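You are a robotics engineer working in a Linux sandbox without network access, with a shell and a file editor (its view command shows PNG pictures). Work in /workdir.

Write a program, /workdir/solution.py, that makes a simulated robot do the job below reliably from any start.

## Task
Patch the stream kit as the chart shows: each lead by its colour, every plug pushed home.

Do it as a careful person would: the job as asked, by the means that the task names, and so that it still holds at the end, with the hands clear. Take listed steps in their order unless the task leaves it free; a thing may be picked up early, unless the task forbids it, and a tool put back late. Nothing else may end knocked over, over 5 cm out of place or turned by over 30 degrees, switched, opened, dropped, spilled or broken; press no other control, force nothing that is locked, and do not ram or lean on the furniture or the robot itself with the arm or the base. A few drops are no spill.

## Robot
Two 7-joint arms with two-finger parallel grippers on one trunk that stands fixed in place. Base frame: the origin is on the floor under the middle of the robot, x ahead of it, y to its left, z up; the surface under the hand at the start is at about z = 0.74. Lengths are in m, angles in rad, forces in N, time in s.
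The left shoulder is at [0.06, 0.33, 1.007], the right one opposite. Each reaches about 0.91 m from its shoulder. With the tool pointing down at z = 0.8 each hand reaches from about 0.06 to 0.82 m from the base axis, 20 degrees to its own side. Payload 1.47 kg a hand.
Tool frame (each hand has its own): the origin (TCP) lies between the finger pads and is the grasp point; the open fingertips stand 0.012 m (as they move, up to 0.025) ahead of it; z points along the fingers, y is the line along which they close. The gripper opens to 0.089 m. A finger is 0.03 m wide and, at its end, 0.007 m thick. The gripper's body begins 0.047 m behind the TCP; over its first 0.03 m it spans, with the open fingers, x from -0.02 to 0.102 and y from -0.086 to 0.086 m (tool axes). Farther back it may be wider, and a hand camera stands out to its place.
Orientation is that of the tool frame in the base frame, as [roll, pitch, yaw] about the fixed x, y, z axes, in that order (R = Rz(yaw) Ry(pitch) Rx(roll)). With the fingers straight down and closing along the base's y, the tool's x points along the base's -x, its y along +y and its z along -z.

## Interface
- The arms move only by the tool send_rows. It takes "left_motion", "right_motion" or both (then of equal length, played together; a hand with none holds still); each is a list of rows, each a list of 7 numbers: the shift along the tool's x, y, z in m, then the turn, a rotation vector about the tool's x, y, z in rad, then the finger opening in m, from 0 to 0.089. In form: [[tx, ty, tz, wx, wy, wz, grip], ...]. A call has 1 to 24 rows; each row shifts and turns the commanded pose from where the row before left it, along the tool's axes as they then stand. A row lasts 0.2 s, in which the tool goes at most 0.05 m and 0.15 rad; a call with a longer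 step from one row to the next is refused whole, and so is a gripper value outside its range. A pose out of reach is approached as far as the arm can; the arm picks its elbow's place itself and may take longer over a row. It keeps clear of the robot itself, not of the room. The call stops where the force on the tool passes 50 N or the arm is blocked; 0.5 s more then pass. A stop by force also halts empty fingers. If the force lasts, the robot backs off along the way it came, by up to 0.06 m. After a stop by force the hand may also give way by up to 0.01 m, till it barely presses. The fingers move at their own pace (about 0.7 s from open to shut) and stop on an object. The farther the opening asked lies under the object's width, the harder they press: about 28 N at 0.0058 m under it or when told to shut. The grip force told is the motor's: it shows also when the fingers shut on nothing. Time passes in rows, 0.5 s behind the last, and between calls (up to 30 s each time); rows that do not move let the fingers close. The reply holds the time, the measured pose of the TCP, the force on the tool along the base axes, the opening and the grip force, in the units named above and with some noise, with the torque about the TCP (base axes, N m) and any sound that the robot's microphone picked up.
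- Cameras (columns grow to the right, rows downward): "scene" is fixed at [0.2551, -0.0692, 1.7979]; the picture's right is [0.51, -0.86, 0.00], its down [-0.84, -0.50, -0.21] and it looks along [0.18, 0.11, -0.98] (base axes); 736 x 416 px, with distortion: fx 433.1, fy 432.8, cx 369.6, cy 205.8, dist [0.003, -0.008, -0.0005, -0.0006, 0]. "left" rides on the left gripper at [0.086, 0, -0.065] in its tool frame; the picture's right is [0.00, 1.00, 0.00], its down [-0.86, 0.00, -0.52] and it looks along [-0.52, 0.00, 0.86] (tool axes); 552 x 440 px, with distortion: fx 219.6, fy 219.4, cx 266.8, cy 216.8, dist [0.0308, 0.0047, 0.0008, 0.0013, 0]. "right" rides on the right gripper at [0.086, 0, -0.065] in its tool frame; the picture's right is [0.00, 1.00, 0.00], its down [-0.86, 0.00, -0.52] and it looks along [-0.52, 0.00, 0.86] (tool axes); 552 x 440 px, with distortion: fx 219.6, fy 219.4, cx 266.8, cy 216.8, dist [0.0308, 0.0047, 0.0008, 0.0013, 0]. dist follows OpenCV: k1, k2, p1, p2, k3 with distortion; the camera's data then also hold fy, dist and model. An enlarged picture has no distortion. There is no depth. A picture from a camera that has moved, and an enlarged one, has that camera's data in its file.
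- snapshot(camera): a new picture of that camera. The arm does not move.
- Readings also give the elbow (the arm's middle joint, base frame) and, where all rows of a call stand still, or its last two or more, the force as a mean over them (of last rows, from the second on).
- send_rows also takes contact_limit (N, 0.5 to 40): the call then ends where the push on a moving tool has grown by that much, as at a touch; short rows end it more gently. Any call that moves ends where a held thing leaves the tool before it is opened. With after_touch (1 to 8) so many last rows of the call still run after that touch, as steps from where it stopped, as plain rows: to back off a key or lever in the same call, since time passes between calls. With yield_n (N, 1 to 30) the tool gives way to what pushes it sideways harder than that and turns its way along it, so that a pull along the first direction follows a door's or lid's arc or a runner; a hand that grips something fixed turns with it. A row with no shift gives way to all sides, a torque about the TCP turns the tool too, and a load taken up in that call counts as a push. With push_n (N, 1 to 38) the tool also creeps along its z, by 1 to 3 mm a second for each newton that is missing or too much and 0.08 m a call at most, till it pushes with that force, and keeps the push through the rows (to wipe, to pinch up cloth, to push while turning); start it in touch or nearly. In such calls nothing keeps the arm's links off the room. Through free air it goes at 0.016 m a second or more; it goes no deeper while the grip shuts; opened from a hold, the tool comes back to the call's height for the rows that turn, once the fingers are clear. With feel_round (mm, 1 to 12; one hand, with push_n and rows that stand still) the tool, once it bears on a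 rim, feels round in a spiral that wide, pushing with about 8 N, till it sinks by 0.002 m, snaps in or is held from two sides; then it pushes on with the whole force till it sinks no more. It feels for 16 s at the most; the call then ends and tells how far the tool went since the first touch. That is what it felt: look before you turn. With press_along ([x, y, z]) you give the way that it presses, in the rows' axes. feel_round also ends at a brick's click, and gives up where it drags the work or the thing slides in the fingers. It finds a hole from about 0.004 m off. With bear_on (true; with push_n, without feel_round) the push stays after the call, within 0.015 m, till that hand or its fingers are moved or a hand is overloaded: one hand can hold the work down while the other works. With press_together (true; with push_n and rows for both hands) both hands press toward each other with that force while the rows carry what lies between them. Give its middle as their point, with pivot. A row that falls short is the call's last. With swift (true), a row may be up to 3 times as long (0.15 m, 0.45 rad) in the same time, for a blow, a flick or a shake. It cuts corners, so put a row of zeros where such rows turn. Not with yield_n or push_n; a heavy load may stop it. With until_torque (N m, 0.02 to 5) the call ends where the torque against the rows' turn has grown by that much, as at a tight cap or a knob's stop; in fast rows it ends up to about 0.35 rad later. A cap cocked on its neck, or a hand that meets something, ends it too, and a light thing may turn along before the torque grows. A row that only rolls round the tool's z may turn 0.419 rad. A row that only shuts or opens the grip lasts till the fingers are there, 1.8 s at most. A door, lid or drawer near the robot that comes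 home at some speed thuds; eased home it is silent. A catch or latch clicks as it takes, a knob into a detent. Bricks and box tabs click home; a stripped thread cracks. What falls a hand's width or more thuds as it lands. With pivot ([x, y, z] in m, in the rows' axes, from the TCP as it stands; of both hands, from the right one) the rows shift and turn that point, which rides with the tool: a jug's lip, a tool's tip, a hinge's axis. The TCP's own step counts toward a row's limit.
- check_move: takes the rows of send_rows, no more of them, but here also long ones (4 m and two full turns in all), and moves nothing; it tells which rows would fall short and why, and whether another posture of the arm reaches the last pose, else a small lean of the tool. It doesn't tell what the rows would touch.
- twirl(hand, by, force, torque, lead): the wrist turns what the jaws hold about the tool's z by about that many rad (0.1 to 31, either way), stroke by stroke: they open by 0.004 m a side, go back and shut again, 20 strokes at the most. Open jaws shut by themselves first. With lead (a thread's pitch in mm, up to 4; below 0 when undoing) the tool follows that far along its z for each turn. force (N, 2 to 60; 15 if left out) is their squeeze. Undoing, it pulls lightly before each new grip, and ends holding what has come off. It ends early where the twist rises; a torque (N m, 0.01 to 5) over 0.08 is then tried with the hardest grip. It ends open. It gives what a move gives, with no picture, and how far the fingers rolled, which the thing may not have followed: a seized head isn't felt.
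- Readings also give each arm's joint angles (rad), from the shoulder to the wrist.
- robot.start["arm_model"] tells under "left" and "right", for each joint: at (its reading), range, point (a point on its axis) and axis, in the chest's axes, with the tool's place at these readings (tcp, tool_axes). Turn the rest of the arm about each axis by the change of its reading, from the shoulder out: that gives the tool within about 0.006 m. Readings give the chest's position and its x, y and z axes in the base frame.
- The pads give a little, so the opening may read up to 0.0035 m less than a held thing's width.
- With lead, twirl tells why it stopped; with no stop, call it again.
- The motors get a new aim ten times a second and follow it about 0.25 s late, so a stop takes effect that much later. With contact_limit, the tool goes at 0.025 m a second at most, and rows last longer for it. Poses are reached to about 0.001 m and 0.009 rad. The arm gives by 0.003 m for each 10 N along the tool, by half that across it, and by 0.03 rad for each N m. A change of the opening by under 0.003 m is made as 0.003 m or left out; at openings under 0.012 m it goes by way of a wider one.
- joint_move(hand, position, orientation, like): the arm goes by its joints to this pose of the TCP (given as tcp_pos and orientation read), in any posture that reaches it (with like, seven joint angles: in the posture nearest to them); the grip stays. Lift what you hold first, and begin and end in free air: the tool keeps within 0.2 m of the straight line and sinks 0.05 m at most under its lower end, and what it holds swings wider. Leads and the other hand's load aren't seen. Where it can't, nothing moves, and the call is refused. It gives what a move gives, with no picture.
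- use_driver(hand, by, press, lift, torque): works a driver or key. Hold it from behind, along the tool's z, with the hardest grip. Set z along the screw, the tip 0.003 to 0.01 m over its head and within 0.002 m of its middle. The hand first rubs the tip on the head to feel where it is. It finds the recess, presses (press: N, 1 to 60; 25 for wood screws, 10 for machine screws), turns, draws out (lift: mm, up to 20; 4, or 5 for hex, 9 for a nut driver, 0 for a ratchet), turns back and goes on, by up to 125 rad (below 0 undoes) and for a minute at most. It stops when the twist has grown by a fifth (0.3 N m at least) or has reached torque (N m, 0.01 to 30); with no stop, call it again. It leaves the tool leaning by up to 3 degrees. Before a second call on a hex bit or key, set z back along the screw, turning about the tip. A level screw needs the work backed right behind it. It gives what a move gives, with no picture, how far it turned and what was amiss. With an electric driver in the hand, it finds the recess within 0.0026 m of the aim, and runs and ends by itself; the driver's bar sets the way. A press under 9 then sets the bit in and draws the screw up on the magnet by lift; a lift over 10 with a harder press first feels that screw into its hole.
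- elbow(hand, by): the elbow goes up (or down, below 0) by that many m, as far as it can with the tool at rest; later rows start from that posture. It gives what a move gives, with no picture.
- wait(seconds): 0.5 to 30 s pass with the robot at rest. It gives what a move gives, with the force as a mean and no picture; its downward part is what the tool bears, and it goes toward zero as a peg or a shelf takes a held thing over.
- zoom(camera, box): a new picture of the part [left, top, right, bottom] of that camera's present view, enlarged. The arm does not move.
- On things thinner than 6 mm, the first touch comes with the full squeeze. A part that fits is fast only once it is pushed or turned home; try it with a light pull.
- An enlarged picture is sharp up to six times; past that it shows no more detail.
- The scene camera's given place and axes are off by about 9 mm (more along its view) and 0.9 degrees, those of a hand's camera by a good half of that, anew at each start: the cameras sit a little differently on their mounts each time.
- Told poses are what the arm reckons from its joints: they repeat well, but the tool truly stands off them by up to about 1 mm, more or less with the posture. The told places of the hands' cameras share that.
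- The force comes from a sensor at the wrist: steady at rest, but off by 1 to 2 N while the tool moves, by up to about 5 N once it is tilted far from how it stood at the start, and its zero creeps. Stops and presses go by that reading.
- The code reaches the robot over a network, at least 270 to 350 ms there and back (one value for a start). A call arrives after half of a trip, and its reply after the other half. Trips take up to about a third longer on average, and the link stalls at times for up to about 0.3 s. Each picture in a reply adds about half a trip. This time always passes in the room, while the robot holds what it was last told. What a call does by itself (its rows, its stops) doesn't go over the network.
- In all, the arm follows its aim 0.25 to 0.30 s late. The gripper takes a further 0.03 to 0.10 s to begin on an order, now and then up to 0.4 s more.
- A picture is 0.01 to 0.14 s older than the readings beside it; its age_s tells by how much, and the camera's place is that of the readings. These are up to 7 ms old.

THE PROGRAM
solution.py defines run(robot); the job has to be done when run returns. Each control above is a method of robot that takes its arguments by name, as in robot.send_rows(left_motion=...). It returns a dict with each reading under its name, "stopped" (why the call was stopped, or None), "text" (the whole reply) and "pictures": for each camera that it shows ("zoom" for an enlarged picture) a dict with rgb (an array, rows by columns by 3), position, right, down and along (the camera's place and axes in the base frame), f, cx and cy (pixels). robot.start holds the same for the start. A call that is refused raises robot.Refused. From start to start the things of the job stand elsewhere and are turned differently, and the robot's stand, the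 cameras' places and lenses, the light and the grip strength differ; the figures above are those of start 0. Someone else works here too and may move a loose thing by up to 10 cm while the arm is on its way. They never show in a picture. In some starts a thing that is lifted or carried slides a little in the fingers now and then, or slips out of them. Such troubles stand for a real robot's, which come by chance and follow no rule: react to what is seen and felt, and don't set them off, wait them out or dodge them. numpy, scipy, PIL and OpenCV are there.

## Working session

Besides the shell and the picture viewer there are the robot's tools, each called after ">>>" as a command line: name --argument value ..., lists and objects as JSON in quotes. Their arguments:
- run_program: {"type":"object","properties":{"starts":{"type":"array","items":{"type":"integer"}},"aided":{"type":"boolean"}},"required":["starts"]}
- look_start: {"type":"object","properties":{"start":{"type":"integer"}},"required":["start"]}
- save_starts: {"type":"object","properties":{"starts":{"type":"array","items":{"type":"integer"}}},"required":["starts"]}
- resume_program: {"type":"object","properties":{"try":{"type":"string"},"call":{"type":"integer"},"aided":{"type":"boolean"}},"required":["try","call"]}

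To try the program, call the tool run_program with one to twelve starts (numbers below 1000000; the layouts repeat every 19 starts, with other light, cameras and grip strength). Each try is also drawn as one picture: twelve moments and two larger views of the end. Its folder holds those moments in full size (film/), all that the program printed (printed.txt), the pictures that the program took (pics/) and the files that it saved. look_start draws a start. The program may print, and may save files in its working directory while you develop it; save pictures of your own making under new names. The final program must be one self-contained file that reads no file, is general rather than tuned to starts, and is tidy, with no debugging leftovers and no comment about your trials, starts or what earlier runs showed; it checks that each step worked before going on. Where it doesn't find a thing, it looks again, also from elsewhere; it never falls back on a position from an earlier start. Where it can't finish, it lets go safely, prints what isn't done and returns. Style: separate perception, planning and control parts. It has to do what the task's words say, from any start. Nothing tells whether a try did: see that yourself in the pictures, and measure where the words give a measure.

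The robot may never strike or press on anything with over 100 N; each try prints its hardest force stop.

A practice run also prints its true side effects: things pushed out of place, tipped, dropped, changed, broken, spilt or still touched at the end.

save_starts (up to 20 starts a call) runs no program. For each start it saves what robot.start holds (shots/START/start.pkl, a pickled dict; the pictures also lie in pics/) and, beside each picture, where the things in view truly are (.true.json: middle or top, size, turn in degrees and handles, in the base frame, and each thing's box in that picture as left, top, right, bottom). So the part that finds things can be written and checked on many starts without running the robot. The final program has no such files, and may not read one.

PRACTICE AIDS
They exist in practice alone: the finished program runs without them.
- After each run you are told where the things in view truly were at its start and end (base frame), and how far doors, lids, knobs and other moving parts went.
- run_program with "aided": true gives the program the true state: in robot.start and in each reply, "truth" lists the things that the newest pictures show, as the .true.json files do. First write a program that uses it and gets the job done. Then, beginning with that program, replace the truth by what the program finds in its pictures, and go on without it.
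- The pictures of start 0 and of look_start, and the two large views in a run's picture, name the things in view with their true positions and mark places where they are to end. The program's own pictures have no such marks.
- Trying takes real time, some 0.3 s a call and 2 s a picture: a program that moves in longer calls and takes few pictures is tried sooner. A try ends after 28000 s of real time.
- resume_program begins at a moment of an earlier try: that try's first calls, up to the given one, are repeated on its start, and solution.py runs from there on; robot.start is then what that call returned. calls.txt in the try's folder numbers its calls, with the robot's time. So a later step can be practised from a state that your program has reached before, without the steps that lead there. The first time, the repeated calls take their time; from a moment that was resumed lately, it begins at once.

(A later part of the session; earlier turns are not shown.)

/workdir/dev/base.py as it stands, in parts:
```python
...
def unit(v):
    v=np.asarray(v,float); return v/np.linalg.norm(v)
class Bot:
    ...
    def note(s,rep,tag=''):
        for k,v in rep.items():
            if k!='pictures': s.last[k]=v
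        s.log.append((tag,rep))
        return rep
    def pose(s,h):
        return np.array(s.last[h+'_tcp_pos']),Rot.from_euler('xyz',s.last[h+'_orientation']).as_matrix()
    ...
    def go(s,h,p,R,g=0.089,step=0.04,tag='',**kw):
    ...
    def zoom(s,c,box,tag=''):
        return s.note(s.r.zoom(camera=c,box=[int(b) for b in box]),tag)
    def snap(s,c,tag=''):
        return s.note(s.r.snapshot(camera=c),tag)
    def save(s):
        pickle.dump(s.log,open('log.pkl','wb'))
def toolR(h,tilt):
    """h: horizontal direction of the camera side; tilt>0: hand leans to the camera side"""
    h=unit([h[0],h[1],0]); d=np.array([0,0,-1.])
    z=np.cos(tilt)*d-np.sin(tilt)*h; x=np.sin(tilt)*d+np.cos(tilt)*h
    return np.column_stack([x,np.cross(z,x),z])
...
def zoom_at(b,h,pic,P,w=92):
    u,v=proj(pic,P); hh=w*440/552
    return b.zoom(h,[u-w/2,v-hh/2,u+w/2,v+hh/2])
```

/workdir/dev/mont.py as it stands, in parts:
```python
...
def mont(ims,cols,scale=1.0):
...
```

View /workdir/v/a.png

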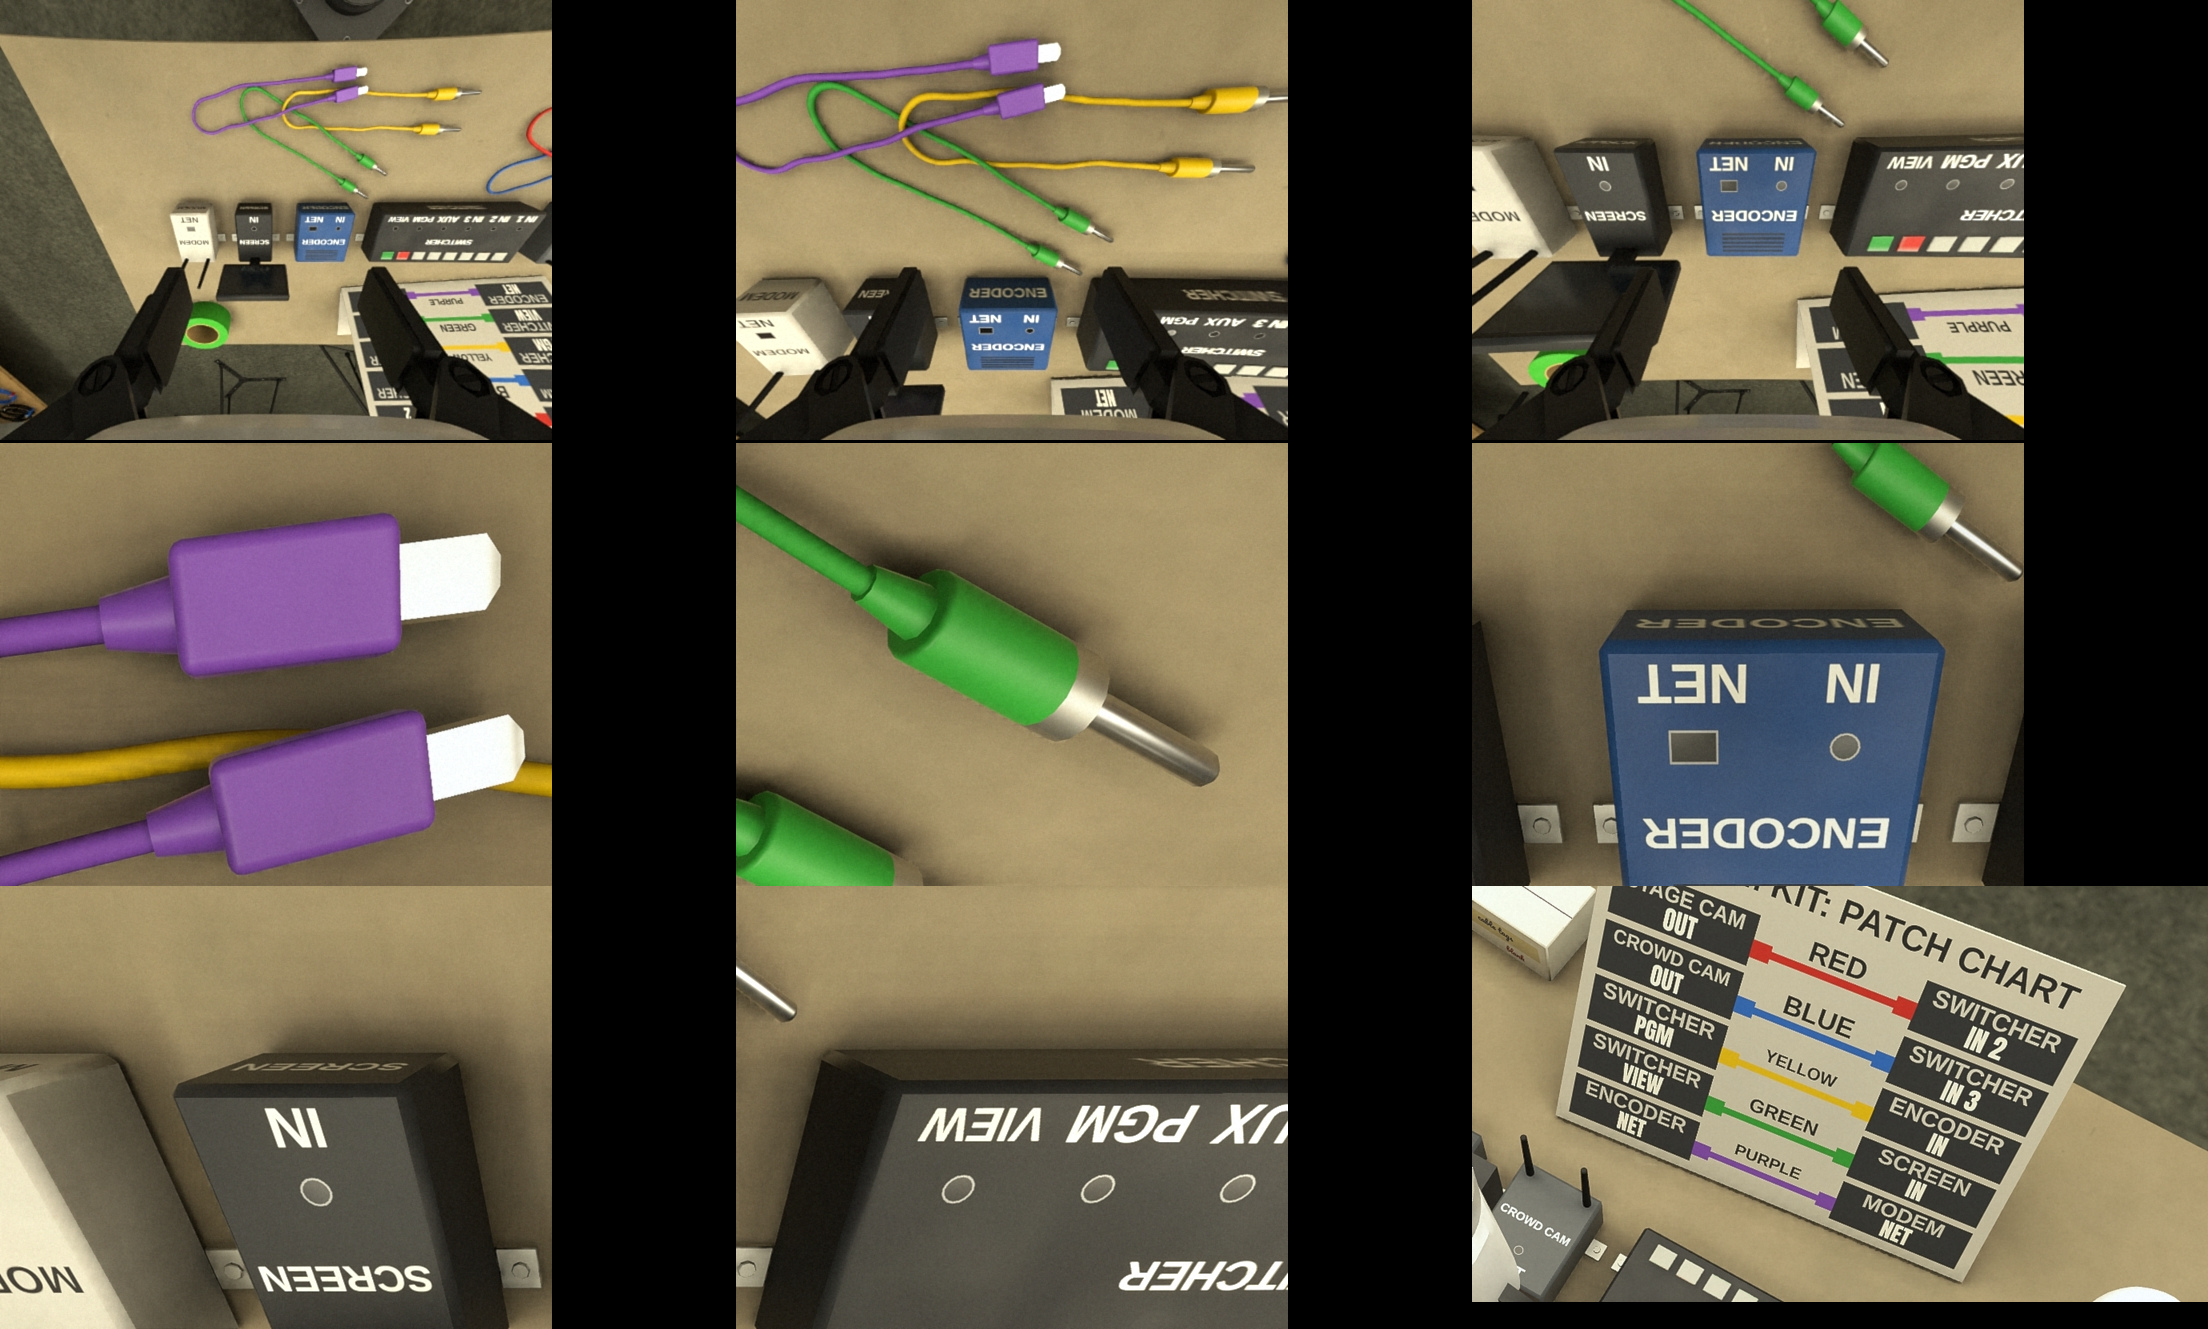

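View /workdir/runs/002_start0/film.png

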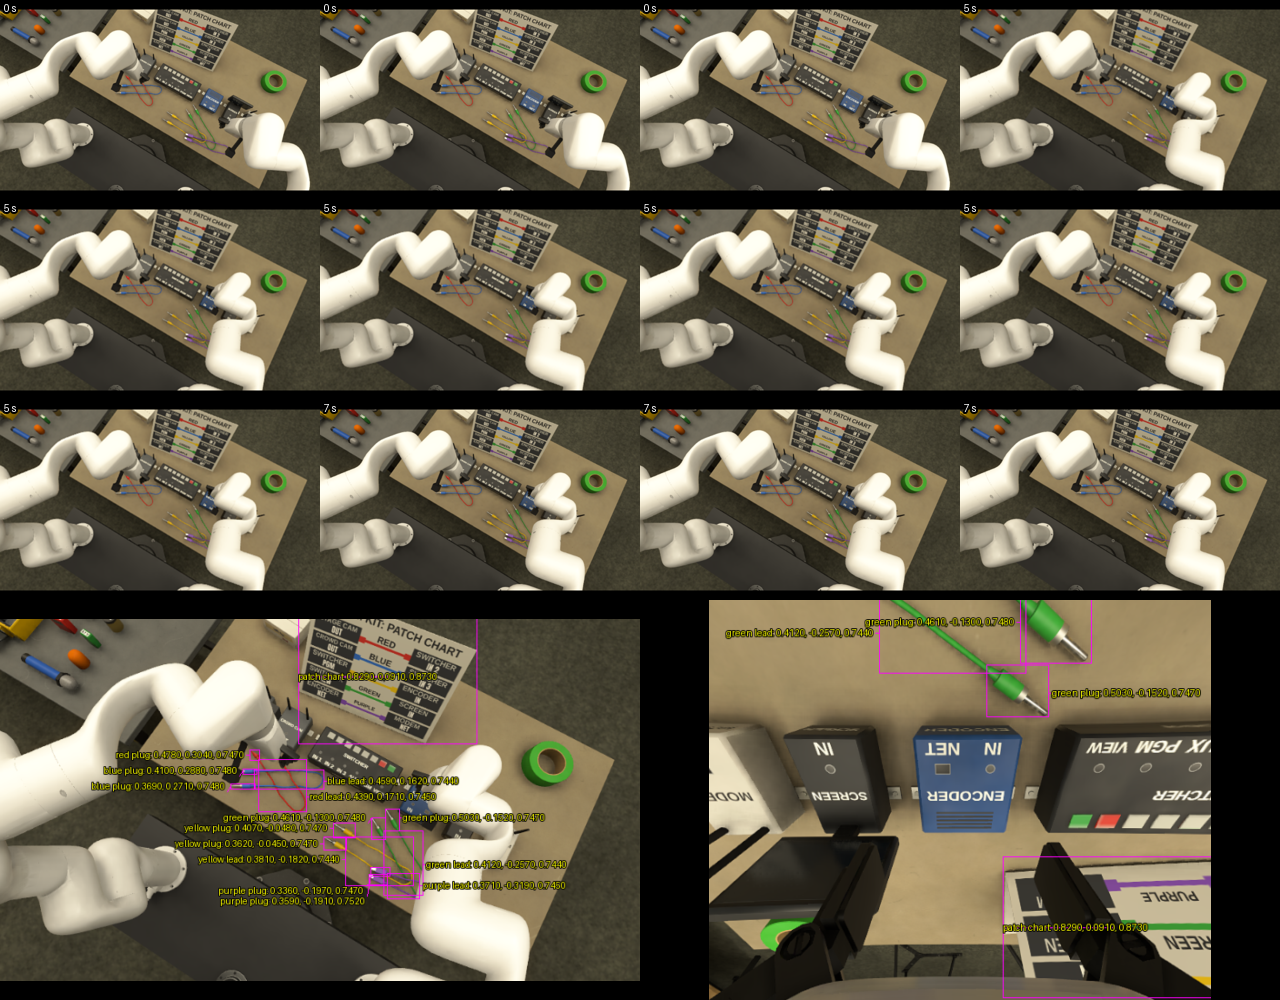

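```bash
cd /workdir; grep -o '{"name": "patch chart[^}]*}' shots/2/pics/000_scene.true.json; cat >> dev/base.py <<'E'
def project(pic,P):
    d=np.asarray(P,float)-pic['position']
    z=d@pic['along']; x=(d@pic['right'])/z; y=(d@pic['down'])/z
    if 'dist' in pic:
        k1,k2,p1,p2,k3=pic['dist']; r2=x*x+y*y; k=1+r2*(k1+r2*(k2+r2*k3))
        x,y=x*k+2*p1*x*y+p2*(r2+2*x*x),y*k+p1*(r2+2*y*y)+2*p2*x*y
    return np.stack([pic['cx']+pic['f']*x,pic['cy']+pic.get('fy',pic['f'])*y],-1)
def ortho(pic,z,x0,x1,y0,y1,res):
    X,Y=np.meshgrid(np.arange(x1,x0,-res),np.arange(y1,y0,-res),indexing='ij')
    uv=project(pic,np.stack([X,Y,np.full_like(X,z)],-1)).astype(np.float32)
    return cv2.remap(pic['rgb'],uv[...,0],uv[...,1],cv2.INTER_CUBIC)
E
python3 - <<'E'
import sys; sys.path.insert(0,'dev')
from base import *; from mont import mont
ims=[]
for s in range(19):
    st=pickle.load(open(f'shots/{s}/start.pkl','rb'))
    a=ortho(st['pictures']['left'],0.74,0.15,0.75,-0.6,0.7,0.002); b=ortho(st['pictures']['right'],0.74,0.15,0.75,-0.6,0.7,0.002)
    ym=(st['left_tcp_pos'][1]+st['right_tcp_pos'][1])/2
    c=int((0.7-ym)/0.002); a[:,c:]=b[:,c:]
    a=np.ascontiguousarray(a[...,::-1]); cv2.putText(a,str(s),(5,20),0,0.7,(255,255,255),2)
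    ims.append(a)
cv2.imwrite('v/a.png',mont(ims,3))
E
```

```text
{"name": "patch chart", "centre": [0.663, -0.008, 0.873], "size": [0.42, 0.193, 0.265], "yaw": -93.0, "tilt": 0, "foot_top_z": [0.74, 1.005], "box": [140, 50, 331, 247]}
```

View /workdir/v/a.png

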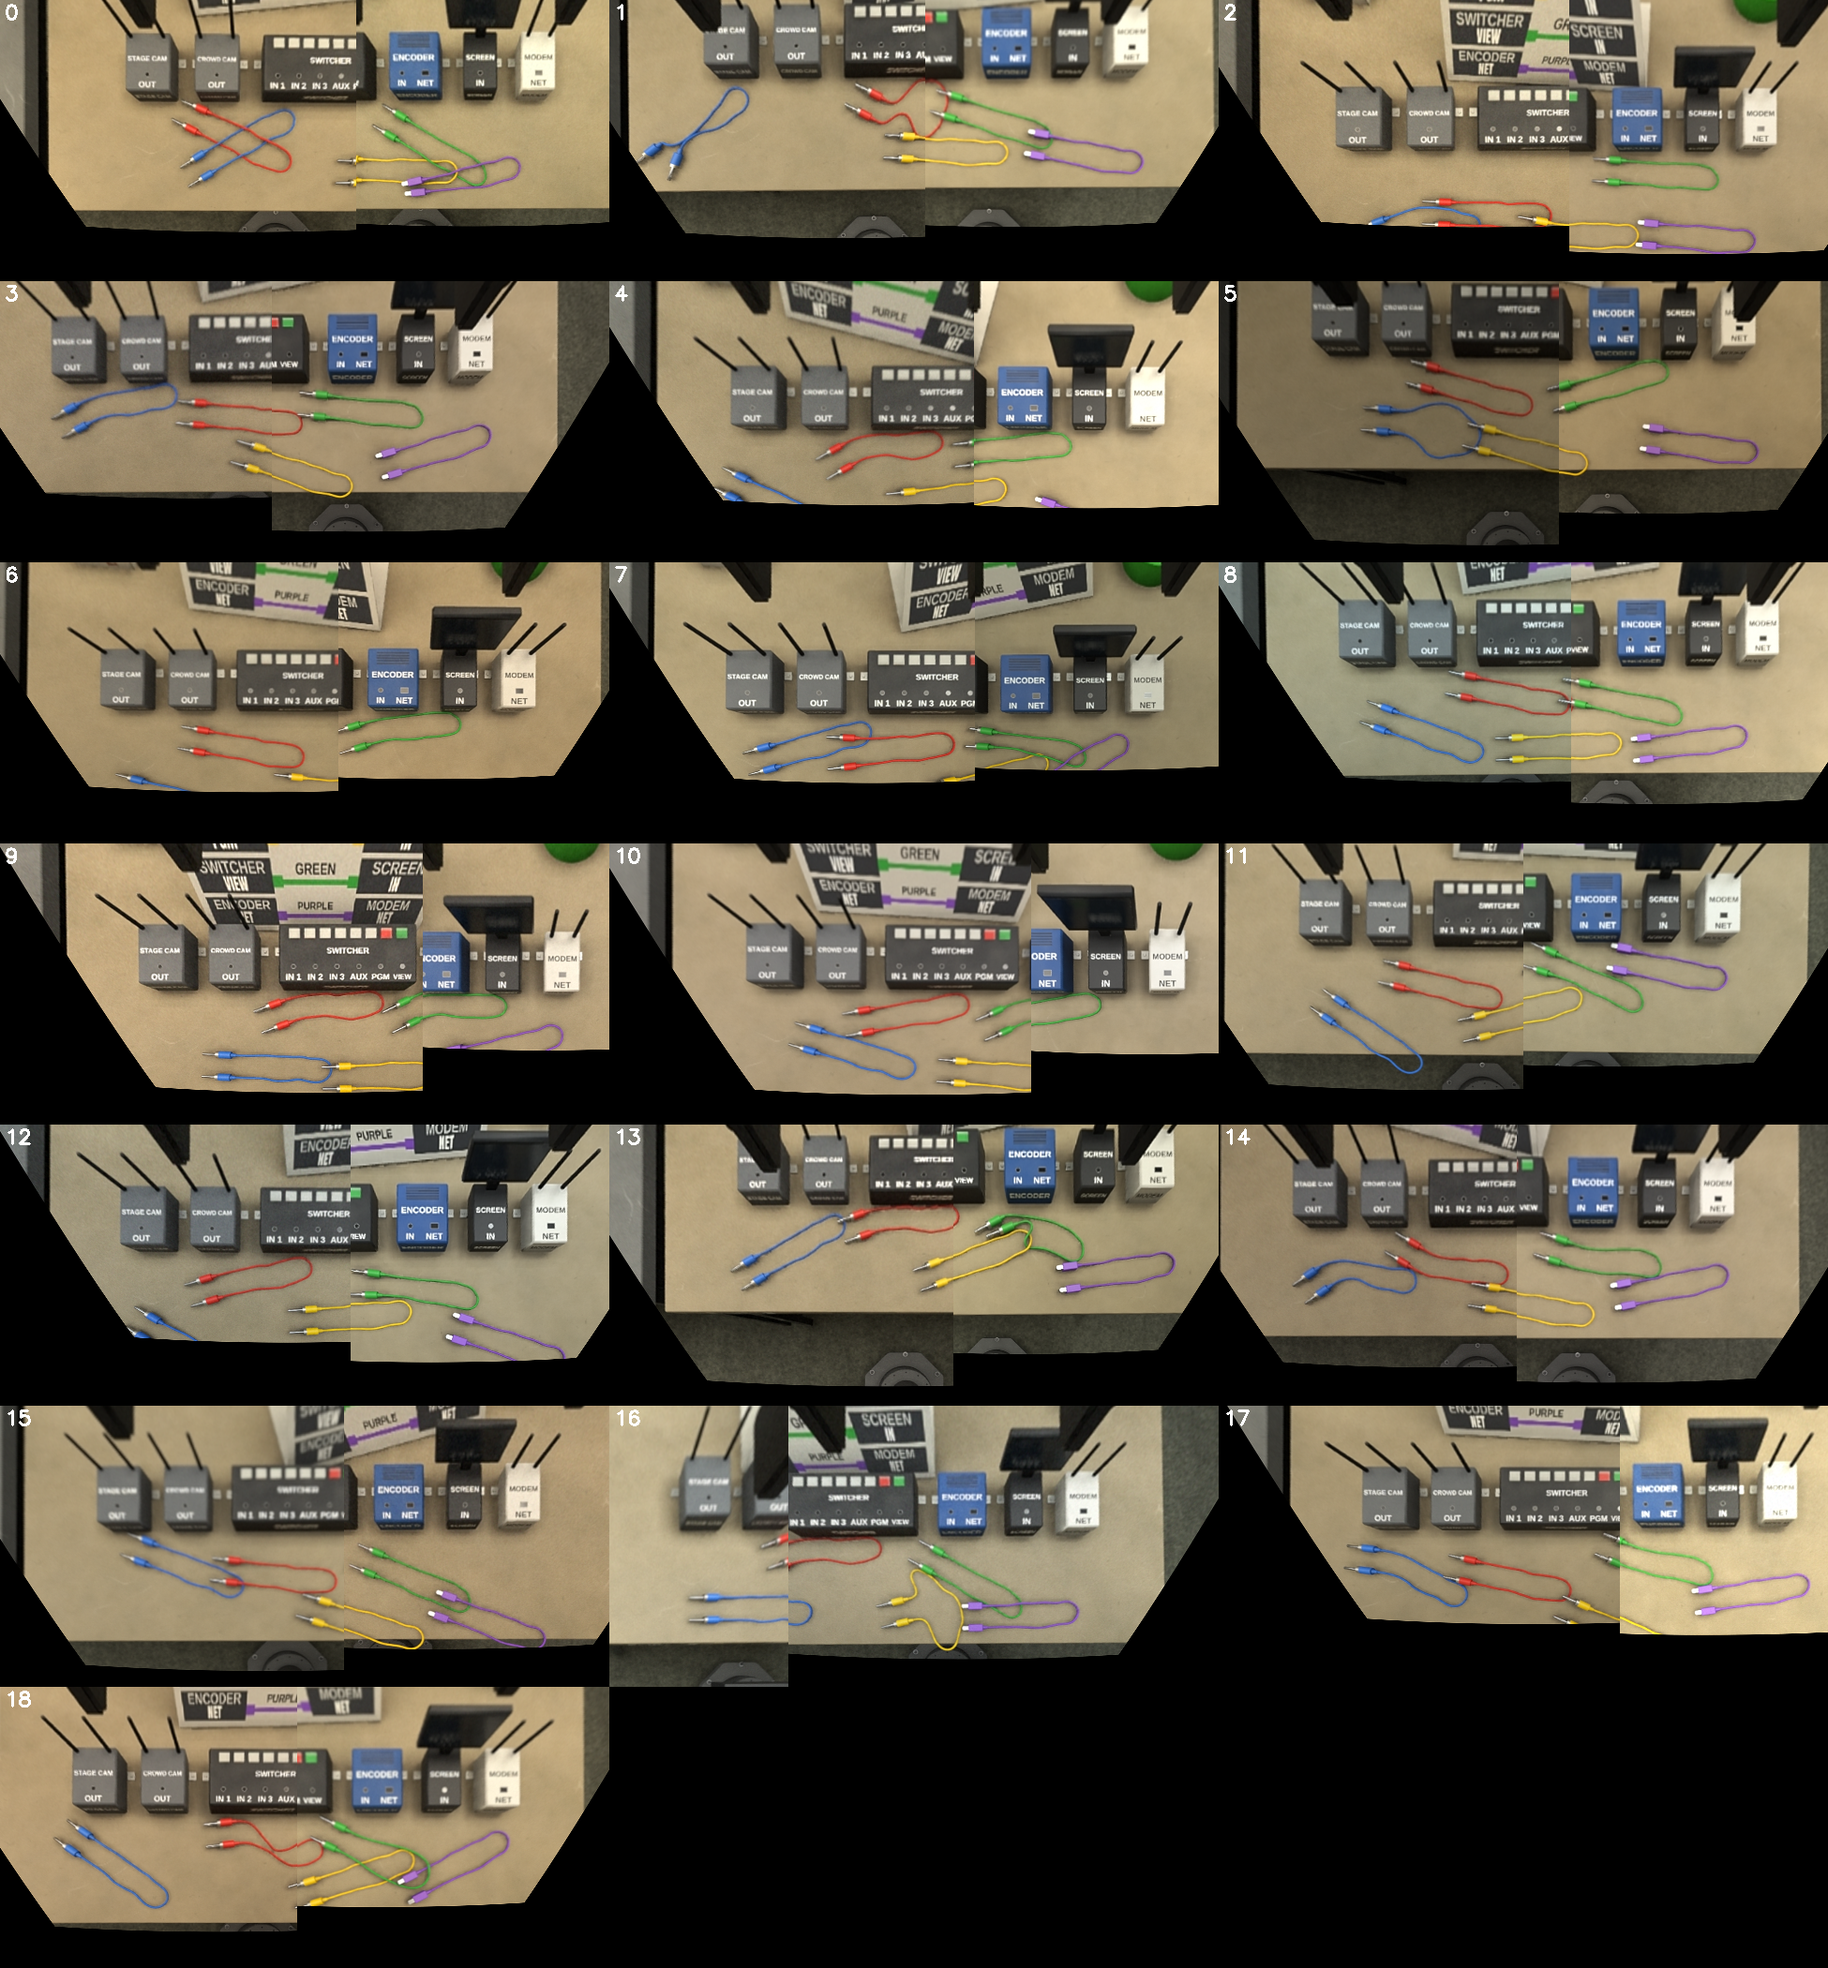

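```bash
cd /workdir; cat > solution.py <<'E'
import sys; sys.path.insert(0,'/workdir/dev')
from base import *
def run(robot):
    b=Bot(robot)
    R=toolR([-1,0],0)
    def shots(h,ys,w=184):
        pic=b.snap(h)['pictures'][h]
        for y in ys: zoom_at(b,h,pic,[0.585,y,0.785],w)
    for y in [-0.36,-0.22,-0.08,0.06]:
        if y>-0.1: b.go('left',[0.4,0.45,1.05],R)
        b.go('right',[0.62,y,0.92],R,tag='a'); shots('right',[y-0.12,y,y+0.12])
    b.go('right',[0.56,-0.1,0.93],R)
    b.go('right',[0.56,-0.2,0.93],toolR([0,1],0)); shots('right',[-0.22,-0.08])
    b.go('right',[0.56,-0.2,0.93],toolR([0,1],0.6)); shots('right',[-0.22,-0.32])
    b.go('right',[0.56,-0.2,0.93],toolR([0,1],-0.6)); shots('right',[-0.22,-0.08])
    b.go('right',[0.56,-0.15,0.93],toolR([-1,0],0.0));
    b.go('right',[0.58,-0.15,0.88],toolR([-1,0],0.7)); shots('right',[-0.22,-0.08])
    b.go('right',[0.5,-0.35,1.0],R)
    for y in [0.34,0.2,0.06]:
        b.go('left',[0.62,y,0.92],R,tag='a'); shots('left',[y-0.12,y,y+0.12])
    b.go('left',[0.56,0.1,0.93],toolR([0,1],0)); shots('left',[0.08,0.22])
    b.go('left',[0.56,0.1,0.93],toolR([0,1],0.6)); shots('left',[0.08,-0.02])
    b.go('left',[0.56,0.15,0.93],toolR([-1,0],0.0));
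    b.go('left',[0.58,0.15,0.88],toolR([-1,0],0.7)); shots('left',[0.08,0.22])
    for g in [0.06,0.035,0.015,0.0]:
        b.go('left',[0.5,0.3,0.88],toolR([-1,0],0.0),g); b.note(robot.send_rows(left_motion=[[0,0,0,0,0,0,g]]*3)); b.snap('left',f'g{g}'); b.zoom('left',[175,220,359,367])
    b.save()
E
```

```text
(no output)
```

>>> run_program --starts '[0]'

```text
start 0: the program crashed; ended at 26 s after 27 calls; force stops 0; side effects: none; picture: runs/003_start0/film.png
truly, at the start (base frame, m): red lead middle [0.439, 0.171, 0.745]; red plug middle [0.478, 0.304, 0.747], turned -26.0 degrees; red plug middle [0.519, 0.283, 0.747], turned -24.0 degrees; blue lead middle [0.459, 0.162, 0.744]; blue plug middle [0.369, 0.271, 0.748], turned -57.0 degrees; blue plug middle [0.41, 0.288, 0.748], turned -62.0 degrees; yellow lead middle [0.381, -0.182, 0.744]; yellow plug middle [0.362, -0.045, 0.747], turned 180.0 degrees; yellow plug middle [0.407, -0.048, 0.747], turned 177.0 degrees; green lead middle [0.412, -0.257, 0.744]; green plug middle [0.461, -0.13, 0.748], turned 162.0 degrees; green plug middle [0.503, -0.152, 0.747], turned 3.0 degrees; purple lead middle [0.371, -0.319, 0.745]; purple plug middle [0.336, -0.197, 0.747], turned -6.0 degrees; purple plug middle [0.359, -0.191, 0.752], turned -100.0 degrees
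truly, at the end (base frame, m): red lead middle [0.439, 0.171, 0.745]; red plug middle [0.478, 0.304, 0.747], turned -26.0 degrees; red plug middle [0.519, 0.283, 0.747], turned -24.0 degrees; blue lead middle [0.459, 0.162, 0.744]; blue plug middle [0.369, 0.271, 0.748], turned -57.0 degrees; blue plug middle [0.41, 0.288, 0.748], turned -62.0 degrees; yellow lead middle [0.381, -0.182, 0.744]; yellow plug middle [0.362, -0.045, 0.747], turned 180.0 degrees; yellow plug middle [0.407, -0.048, 0.747], turned 177.0 degrees; green lead middle [0.412, -0.257, 0.744]; green plug middle [0.461, -0.13, 0.748], turned 162.0 degrees; green plug middle [0.503, -0.152, 0.747], turned 3.0 degrees; purple lead middle [0.371, -0.319, 0.745]; purple plug middle [0.336, -0.197, 0.747], turned -6.0 degrees; purple plug middle [0.359, -0.191, 0.752], turned -100.0 degrees; patch chart middle [0.829, 0.091, 0.873], turned -84.0 degrees
a right err [ 0.1 -0.1 -0.7] [-0.     0.    -0.001] [2.208, -0.618, -2.035, 1.707, -0.59, 1.194, -2.813] [0.0, -0.1, -0.2] 0.0889 2.1
a right err [-0.2  0.6  0.4] [-0.     0.    -0.001] [2.498, -0.641, -2.061, 1.658, -0.599, 1.213, -2.567] [0.3, 0.2, 0.3] 0.0889 5.8
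 left err [-0.2  0.3 -0.4] [-0.002  0.    -0.002] [0.712, -0.639, -0.791, 2.175, -0.44, 1.461, -3.061] [0.0, -0.2, 0.3] 0.0889 9.9
a right err [ 0.  -1.4  1.2] [0.002 0.004 0.   ] [2.876, -0.766, -2.136, 1.424, -0.649, 1.306, -2.361] [0.0, -0.2, 0.3] 0.0889 12.4
 left err [ 0.1 -0.3  0.7] [ 0.002 -0.    -0.002] [0.733, -0.651, -0.798, 2.171, -0.452, 1.471, -3.046] [0.2, 0.0, 0.6] 0.0889 15.4
a right err [ -0.2 -46.1  -0.7] [0.004 0.    0.008] [3.058, -1.241, -1.6, 1.093, -1.262, 1.691, -2.126] [-0.4, 0.4, -0.2] 0.0889 17.0
 right err [-0.8  1.1  1. ] [-0.002  0.003 -0.004] [2.545, -1.204, -1.435, 1.67, -1.189, 1.665, -2.021] [-0.1, -0.1, 0.2] 0.0889 21.3
 right err [-0.6 -0.3 -0.2] [-0.002 -0.004 -0.007] [2.225, -1.051, -1.478, 1.84, -1.049, 1.515, -0.63] [0.2, 0.1, -0.1] 0.0889 24.7
Traceback (most recent call last):
  File "solution.py", line 13, in run
    b.go('right',[0.56,-0.2,0.93],toolR([0,1],0)); shots('right',[-0.22,-0.08])
                                                   ~~~~~^^^^^^^^^^^^^^^^^^^^^^^
  File "solution.py", line 8, in shots
    for y in ys: zoom_at(b,h,pic,[0.585,y,0.785],w)
                 ~~~~~~~^^^^^^^^^^^^^^^^^^^^^^^^^^^
  File "/workdir/dev/base.py", line 48, in zoom_at
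    return b.zoom(h,[u-w/2,v-hh/2,u+w/2,v+hh/2])
           ~~~~~~^^^^^^^^^^^^^^^^^^^^^^^^^^^^^^^
  File "/workdir/dev/base.py", line 33, in zoom
    return s.note(s.r.zoom(camera=c,box=[int(b) for b in box]),tag)
                  ~~~~~~~~^^^^^^^^^^^^^^^^^^^^^^^^^^^^^^^^^^^^
Refused: -42 is not a number from 0 to 440
```

```bash
cd /workdir; cat >> dev/base.py <<'E'
def zoom_at(b,h,pic,P,w=92):
    u,v=project(pic,P); hh=w*440/552
    u=np.clip(u,w/2,552-w/2); v=np.clip(v,hh/2,440-hh/2)
    return b.zoom(h,[u-w/2,v-hh/2,u+w/2,v+hh/2])
def rodr(a,t):
    K=np.array([[0,-a[2],a[1]],[a[2],0,-a[0]],[-a[1],a[0],0]])
    return np.eye(3)+np.sin(t)*K+(1-np.cos(t))*K@K
class Kin:
    def __init__(s,start,h):
        m=start['arm_model'][h]; s.at=np.array(m['at']); s.rng=np.array(m['range'])
        o=np.array(start['chest position'])
        s.pt=np.array(m['point'])+o; s.ax=np.array([unit(a) for a in m['axis']]); s.tcp=np.array(m['tcp'])+o; s.R=np.array(m['tool_axes']).T
    def fk(s,q):
        R=np.eye(3);t=np.zeros(3);P=[];A=[]
        for i in range(7):
            P.append(R@s.pt[i]+t);A.append(R@s.ax[i])
            r=rodr(s.ax[i],q[i]-s.at[i]); t=t+R@(s.pt[i]-r@s.pt[i]); R=R@r
        return R@s.tcp+t,R@s.R,np.array(P),np.array(A)
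    def ik(s,p,R,q0,n=60):
        q=np.array(q0,float)
        for i in range(n):
            p1,R1,P,A=s.fk(q)
            e=np.r_[p-p1,0.3*Rot.from_matrix(R@R1.T).as_rotvec()]
            if np.linalg.norm(e)<1e-4: return q
            J=np.vstack([np.cross(A,p1-P).T,0.3*A.T])
            d=J.T@np.linalg.solve(J@J.T+1e-4*np.eye(6),e)
            q=np.clip(q+d*min(1,0.3/np.abs(d).max()),s.rng[:,0],s.rng[:,1])
        return None
E
python3 - <<'E'
import sys; sys.path.insert(0,'dev')
from base import *
np.set_printoptions(precision=2,suppress=True,linewidth=200)
st=pickle.load(open('shots/0/start.pkl','rb'))
for s in range(19):
    t=pickle.load(open(f'shots/{s}/start.pkl','rb')); print(s,t['left_joint angles'],t['right_joint angles'])
k=Kin(st,'right')
print(k.fk([0.717, 0.333, -0.538, 1.895, 0.206, 0.969, -3.056])[:2])
for h in ['left','right']:
    k=Kin(st,h)
    p,R,P,A=k.fk(np.zeros(7)); np.set_printoptions(precision=4); print(h,p,R,P,A,sep='\n')
E
```

```text
0 [0.688, -0.276, -0.25, 2.059, -0.07, 1.351, -2.681] [1.121, -0.557, -0.82, 2.166, -0.403, 1.391, -2.684]
1 [0.66, -0.384, -0.281, 2.192, -0.108, 1.319, -2.717] [1.447, -0.384, -0.871, 2.073, -0.298, 1.333, -2.454]
2 [0.696, -0.234, -0.239, 2.077, -0.058, 1.293, -2.663] [1.278, -0.747, -0.723, 2.18, -0.463, 1.567, -2.429]
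3 [0.942, -0.394, -0.719, 2.155, -0.265, 1.3, -2.806] [0.628, -0.175, 0.065, 1.977, 0.01, 1.339, -2.452]
4 [0.691, -0.225, -0.239, 2.14, -0.056, 1.22, -2.665] [-1.136, -0.672, 0.902, 2.203, 0.522, 1.421, 2.704]
5 [1.07, -0.44, -0.401, 2.105, -0.168, 1.449, -2.416] [1.41, -0.517, -0.85, 2.161, -0.389, 1.356, -2.424]
6 [0.696, -0.227, -0.232, 1.976, -0.052, 1.388, -2.662] [1.693, -0.637, -1.108, 2.126, -0.574, 1.372, -2.335]
7 [0.702, -0.169, -0.22, 2.098, -0.038, 1.211, -2.642] [1.192, -0.412, -0.951, 2.079, -0.342, 1.325, -2.772]
8 [0.475, -0.119, 0.03, 1.983, 0.003, 1.276, -2.639] [1.361, -0.621, -0.787, 2.138, -0.426, 1.478, -2.423]
9 [0.565, -0.112, 0.162, 1.908, 0.019, 1.344, -2.419] [-1.295, -0.316, 0.934, 2.103, 0.267, 1.243, 2.67]
10 [0.616, -0.15, 0.089, 1.92, 0.016, 1.37, -2.438] [-1.281, -0.332, 0.894, 2.157, 0.274, 1.208, 2.627]
11 [0.635, -0.415, -0.265, 2.082, -0.106, 1.461, -2.738] [0.815, -0.154, -0.304, 1.967, -0.047, 1.321, -2.615]
12 [0.476, -0.101, 0.038, 2.007, 0.003, 1.234, -2.63] [1.389, -0.585, -0.81, 2.136, -0.419, 1.443, -2.417]
13 [1.059, -0.363, -0.374, 2.011, -0.131, 1.471, -2.421] [1.419, -0.496, -0.878, 2.206, -0.391, 1.288, -2.426]
14 [1.436, -0.716, -0.831, 2.178, -0.51, 1.503, -2.36] [0.826, -0.307, -0.175, 2.033, -0.052, 1.412, -2.473]
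15 [1.066, -0.438, -0.393, 2.053, -0.164, 1.497, -2.423] [1.382, -0.569, -0.771, 2.023, -0.386, 1.55, -2.436]
16 [-1.71, -0.33, 0.595, 2.009, 0.185, 1.412, 1.97] [0.653, -0.112, 0.077, 1.808, 0.009, 1.445, -2.414]
17 [0.464, 0.087, 0.194, 1.63, -0.017, 1.424, -2.482] [-1.166, -0.618, 0.846, 2.093, 0.45, 1.496, 2.684]
18 [1.454, -0.707, -0.815, 2.107, -0.494, 1.566, -2.361] [0.532, -0.082, 0.002, 1.888, 0.0, 1.335, -2.608]
(array([ 0.58, -0.21,  0.89]), array([[-1., -0., -0.],
       [ 0.,  1.,  0.],
       [ 0.,  0., -1.]]))
left
[-0.0411  0.33    1.8894]
[[-1.      0.0001  0.0001]
 [-0.0001 -1.      0.    ]
 [ 0.0001  0.      1.    ]]
[[ 0.06    0.3301  1.0071]
 [ 0.06    0.3301  1.0071]
 [ 0.06    0.3301  1.3001]
 [ 0.1125  0.3301  1.3001]
 [ 0.035   0.3301  1.6426]
 [ 0.035   0.3301  1.6426]
 [-0.041   0.3301  1.7396]]
[[ 0.      0.     -1.    ]
 [-0.      1.      0.    ]
 [ 0.      0.     -1.    ]
 [-0.0001  1.      0.    ]
 [-0.      0.     -1.    ]
 [-0.0001  1.      0.    ]
 [-0.0001 -0.     -1.    ]]
right
[-0.041  -0.3298  1.8894]
[[-1.     -0.      0.    ]
 [-0.0001 -1.     -0.    ]
 [ 0.     -0.      1.    ]]
[[ 0.06   -0.3299  1.0071]
 [ 0.06   -0.3299  1.0071]
 [ 0.06   -0.3299  1.3001]
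 [ 0.1125 -0.3299  1.3001]
 [ 0.0351 -0.3299  1.6426]
 [ 0.0351 -0.3299  1.6426]
 [-0.0409 -0.3299  1.7396]]
[[ 0.      0.      1.    ]
 [-0.0001  1.      0.    ]
 [ 0.0001 -0.      1.    ]
 [-0.      1.     -0.    ]
 [ 0.0001  0.      1.    ]
 [ 0.      1.      0.    ]
 [ 0.     -0.      1.    ]]
```

```bash
cd /workdir; cat >> dev/base.py <<'E'
def good_posture(k,p,R,q0,h):
    best=None
    rs=np.random.default_rng(0)
    for i in range(30):
        q=np.array([0,-0.2,0,2.0,0,1.3,0])+rs.normal(size=7)*[0.9,0.3,0.7,0.2,0.6,0.3,1.8]
        q=k.ik(p,R,np.clip(q,k.rng[:,0],k.rng[:,1]))
        if q is None: continue
        m=np.minimum(q-k.rng[:,0],k.rng[:,1]-q)
        c=np.sum(np.maximum(0,0.6-m)**2)*10+0.3*(q[0]**2+q[2]**2+q[4]**2)+0.05*np.sum((q-q0)**2)
        if best is None or c<best[0]: best=c,q
    return None if best is None else best[1]
def jump(b,h,p,R,tag=''):
    k=Kin(b.r.start,h); q=good_posture(k,np.array(p),R,np.array(b.last[h+'_joint angles']),h)
    try:
        rep=b.note(b.r.joint_move(hand=h,position=list(map(float,p)),orientation=Rot.from_matrix(R).as_euler('xyz').tolist(),like=q.tolist()),tag)
        print('jump',h,np.round(q,2),b.last[h+'_joint angles'],np.round((b.pose(h)[0]-p)*1000,1),b.last['t'])
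    except b.r.Refused as e:
        print('jump refused',e); b.go(h,p,R)
E
cat > solution.py <<'E'
import sys; sys.path.insert(0,'/workdir/dev')
from base import *
def run(robot):
    b=Bot(robot)
    R=toolR([-1,0],0)
    def shots(h,ys,w=184):
        pic=b.snap(h)['pictures'][h]
        for y in ys: zoom_at(b,h,pic,[0.585,y,0.785],w)
    try:
      b.go('left',[0.4,0.45,1.05],R)
      for y in [-0.36,-0.22,-0.08,0.06]:
        jump(b,'right',[0.62,y,0.94],R,tag='a'); shots('right',[y-0.12,y,y+0.12])
      jump(b,'right',[0.56,-0.2,0.95],toolR([0,1],0)); shots('right',[-0.22,-0.08])
      b.go('right',[0.56,-0.2,0.93],toolR([0,1],0.6)); shots('right',[-0.22,-0.32])
      b.go('right',[0.56,-0.2,0.93],toolR([0,1],-0.6)); shots('right',[-0.22,-0.08])
      jump(b,'right',[0.56,-0.15,0.95],toolR([-1,0],0.0));
      b.go('right',[0.58,-0.15,0.88],toolR([-1,0],0.7)); shots('right',[-0.22,-0.08])
      b.go('right',[0.5,-0.35,1.0],R)
      for y in [0.34,0.2,0.06]:
        jump(b,'left',[0.62,y,0.94],R,tag='a'); shots('left',[y-0.12,y,y+0.12])
      jump(b,'left',[0.56,0.1,0.95],toolR([0,1],0)); shots('left',[0.08,0.22])
      b.go('left',[0.56,0.1,0.93],toolR([0,1],0.6)); shots('left',[0.08,-0.02])
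      jump(b,'left',[0.56,0.15,0.95],toolR([-1,0],0.0));
      b.go('left',[0.58,0.15,0.88],toolR([-1,0],0.7)); shots('left',[0.08,0.22])
      for g in [0.06,0.035,0.015,0.0]:
        b.go('left',[0.35,0.42,0.86],toolR([0,1],0.0),g); b.note(robot.send_rows(left_motion=[[0,0,0,0,0,0,g]]*3)); b.snap('left',f'g{g}'); b.zoom('left',[175,220,359,367])
    finally:
      b.save()
E
```

```text
(no output)
```

>>> run_program --starts '[0]' --aided true

```text
start 0: the program ran to its end; ended at 95 s after 83 calls; force stops 0; side effects: none; picture: runs/004_start0/film.png
truly, at the start (base frame, m): red lead middle [0.439, 0.171, 0.745]; red plug middle [0.478, 0.304, 0.747], turned -26.0 degrees; red plug middle [0.519, 0.283, 0.747], turned -24.0 degrees; blue lead middle [0.459, 0.162, 0.744]; blue plug middle [0.369, 0.271, 0.748], turned -57.0 degrees; blue plug middle [0.41, 0.288, 0.748], turned -62.0 degrees; yellow lead middle [0.381, -0.182, 0.744]; yellow plug middle [0.362, -0.045, 0.747], turned 180.0 degrees; yellow plug middle [0.407, -0.048, 0.747], turned 177.0 degrees; green lead middle [0.412, -0.257, 0.744]; green plug middle [0.461, -0.13, 0.748], turned 162.0 degrees; green plug middle [0.503, -0.152, 0.747], turned 3.0 degrees; purple lead middle [0.371, -0.319, 0.745]; purple plug middle [0.336, -0.197, 0.747], turned -6.0 degrees; purple plug middle [0.359, -0.191, 0.752], turned -100.0 degrees
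truly, at the end (base frame, m): red lead middle [0.439, 0.171, 0.745]; red plug middle [0.478, 0.304, 0.747], turned -26.0 degrees; red plug middle [0.519, 0.283, 0.747], turned -24.0 degrees; blue lead middle [0.459, 0.162, 0.744]; blue plug middle [0.369, 0.271, 0.748], turned -57.0 degrees; blue plug middle [0.41, 0.288, 0.748], turned -62.0 degrees; yellow lead middle [0.381, -0.182, 0.744]; yellow plug middle [0.362, -0.045, 0.747], turned 180.0 degrees; yellow plug middle [0.407, -0.048, 0.747], turned 177.0 degrees; green lead middle [0.412, -0.257, 0.744]; green plug middle [0.461, -0.13, 0.748], turned 162.0 degrees; green plug middle [0.503, -0.152, 0.747], turned 3.0 degrees; purple lead middle [0.371, -0.319, 0.745]; purple plug middle [0.336, -0.197, 0.747], turned -6.0 degrees; purple plug middle [0.359, -0.191, 0.752], turned -100.0 degrees; patch chart middle [0.829, 0.091, 0.873], turned -84.0 degrees
2.74] [0.4 0.  0.5] 10.6
jump right [ 0.03  0.57  0.54  1.41 -0.3   1.24 -2.55] [0.017, 0.572, 0.546, 1.415, -0.298, 1.239, -2.553] [-0.2 -1.3 -0.2] 15.0
jump right [ 0.51  0.87  0.22  0.85 -0.17  1.44 -2.47] [0.501, 0.866, 0.229, 0.857, -0.175, 1.435, -2.464] [-0.1 -0.8 -0.5] 18.7
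jump right [ 0.15  0.17  0.11  1.88 -0.02  1.09 -1.3 ] [0.168, 0.168, 0.091, 1.887, -0.021, 1.087, -1.304] [-0.5 -1.8  0. ] 23.0
 right err [ 0.3  1.7 -0.8] [ 0.005  0.    -0.006] [0.415, 0.394, 0.08, 1.679, -0.553, 1.414, -0.885] [0.4, -0.5, 0.2] 0.0889 27.1
 right err [0.1 0.6 0.2] [-0.     0.001  0.008] [-0.091, 0.19, 0.129, 2.002, 0.679, 1.049, -1.922] [-0.3, 0.2, -0.2] 0.0889 31.3
jump right [-0.51  0.36  0.97  1.81 -0.32  1.15 -2.57] [-0.503, 0.349, 0.963, 1.815, -0.316, 1.14, -2.576] [-0.5 -0.4 -0.3] 35.0
 right err [-0.1  0.1  0.3] [-0.     0.005 -0.002] [-0.288, 0.208, 0.597, 2.265, -1.527, 0.281, -1.459] [0.2, -1.3, 0.2] 0.0889 37.9
 right err [ 0.  -0.3 -0.4] [ 0.006 -0.004  0.002] [0.901, -0.195, -0.885, 2.077, -0.157, 1.19, -3.061] [0.4, -0.2, -0.3] 0.0889 41.8
jump left [ 2.13 -0.83 -1.75  1.65 -0.83  1.38 -2.65] [2.128, -0.848, -1.733, 1.644, -0.848, 1.401, -2.639] [0.4 0.5 0. ] 44.7
jump left [-0.39  0.48  0.76  1.62 -0.35  1.18 -2.69] [-0.382, 0.48, 0.757, 1.62, -0.354, 1.185, -2.683] [0.2 0.3 0.1] 50.7
jump left [ 0.06  0.61  0.55  1.36 -0.32  1.26 -2.51] [0.065, 0.609, 0.546, 1.36, -0.316, 1.262, -2.512] [ 0.2  0.6 -0.3] 55.1
jump left [ 0.4   0.28  0.03  1.73 -0.01  1.13  2.01] [0.408, 0.284, 0.026, 1.73, -0.009, 1.129, 2.004] [ 0.1 -0.4 -0.3] 64.0
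 left err [ 0.4 -0.1  0.4] [-0.     0.003  0.002] [0.154, 0.225, 0.093, 1.976, 0.726, 0.929, 1.37] [-0.3, -0.2, -0.2] 0.0889 67.2
jump left [-0.51  0.36  0.97  1.81 -0.32  1.15 -2.57] [-0.48, 0.34, 0.934, 1.812, -0.298, 1.136, -2.588] [0.2 0.4 0.2] 74.2
 left err [-0.1  0.1 -0.6] [-0.001 -0.002  0.003] [-0.269, 0.208, 0.576, 2.264, -1.548, 0.279, -1.435] [0.2, 0.0, 0.0] 0.0889 76.2
 left err [ 104.  -122.5   10.2] [-0.242 -0.245  0.68 ] [-1.628, 1.691, 1.843, 2.606, -1.571, 1.52, -3.06] [0.0, 0.1, 0.0] 0.0601 81.3
 left err [ 103.9 -122.5   10. ] [-0.242 -0.246  0.682] [-1.627, 1.688, 1.843, 2.606, -1.571, 1.52, -3.058] [-0.1, 0.2, 0.0] 0.0349 84.7
 left err [ 103.9 -122.5   10. ] [-0.242 -0.246  0.682] [-1.627, 1.688, 1.843, 2.606, -1.571, 1.52, -3.058] [-0.1, 0.1, 0.0] 0.0148 88.6
 left err [ 103.9 -122.5   10. ] [-0.242 -0.246  0.682] [-1.627, 1.688, 1.843, 2.606, -1.571, 1.52, -3.058] [-0.3, 0.3, 0.1] 0.0 92.6
```

```bash
cd /workdir; python3 - <<'E'
import sys; sys.path.insert(0,'dev')
from base import *; from mont import mont
L=pickle.load(open('runs/004_start0/log.pkl','rb'))
ims=[]
for i,(t,r) in enumerate(L):
    if 'zoom' in r['pictures']:
        a=np.ascontiguousarray(r['pictures']['zoom']['rgb'][...,::-1]); cv2.putText(a,str(i),(5,30),0,1,(0,255,255),2); ims.append(a)
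print(len(ims))
cv2.imwrite('v/a.png',mont(ims,7,0.5))
print(list(L[1][1].keys()),list(L[2][1].keys()))
E
```

```text
39
['stopped', 'text', 't', 'left_tcp_pos', 'left_orientation', 'left_ft_force', 'left_moment', 'left_width', 'left_finger_force', 'left_joint angles', 'left_elbow', 'right_tcp_pos', 'right_orientation', 'right_ft_force', 'right_moment', 'right_width', 'right_finger_force', 'right_joint angles', 'right_elbow', 'chest position', 'chest axes', 'truth', 'pictures'] ['stopped', 'text', 'taken', 'truth', 'pictures']
```

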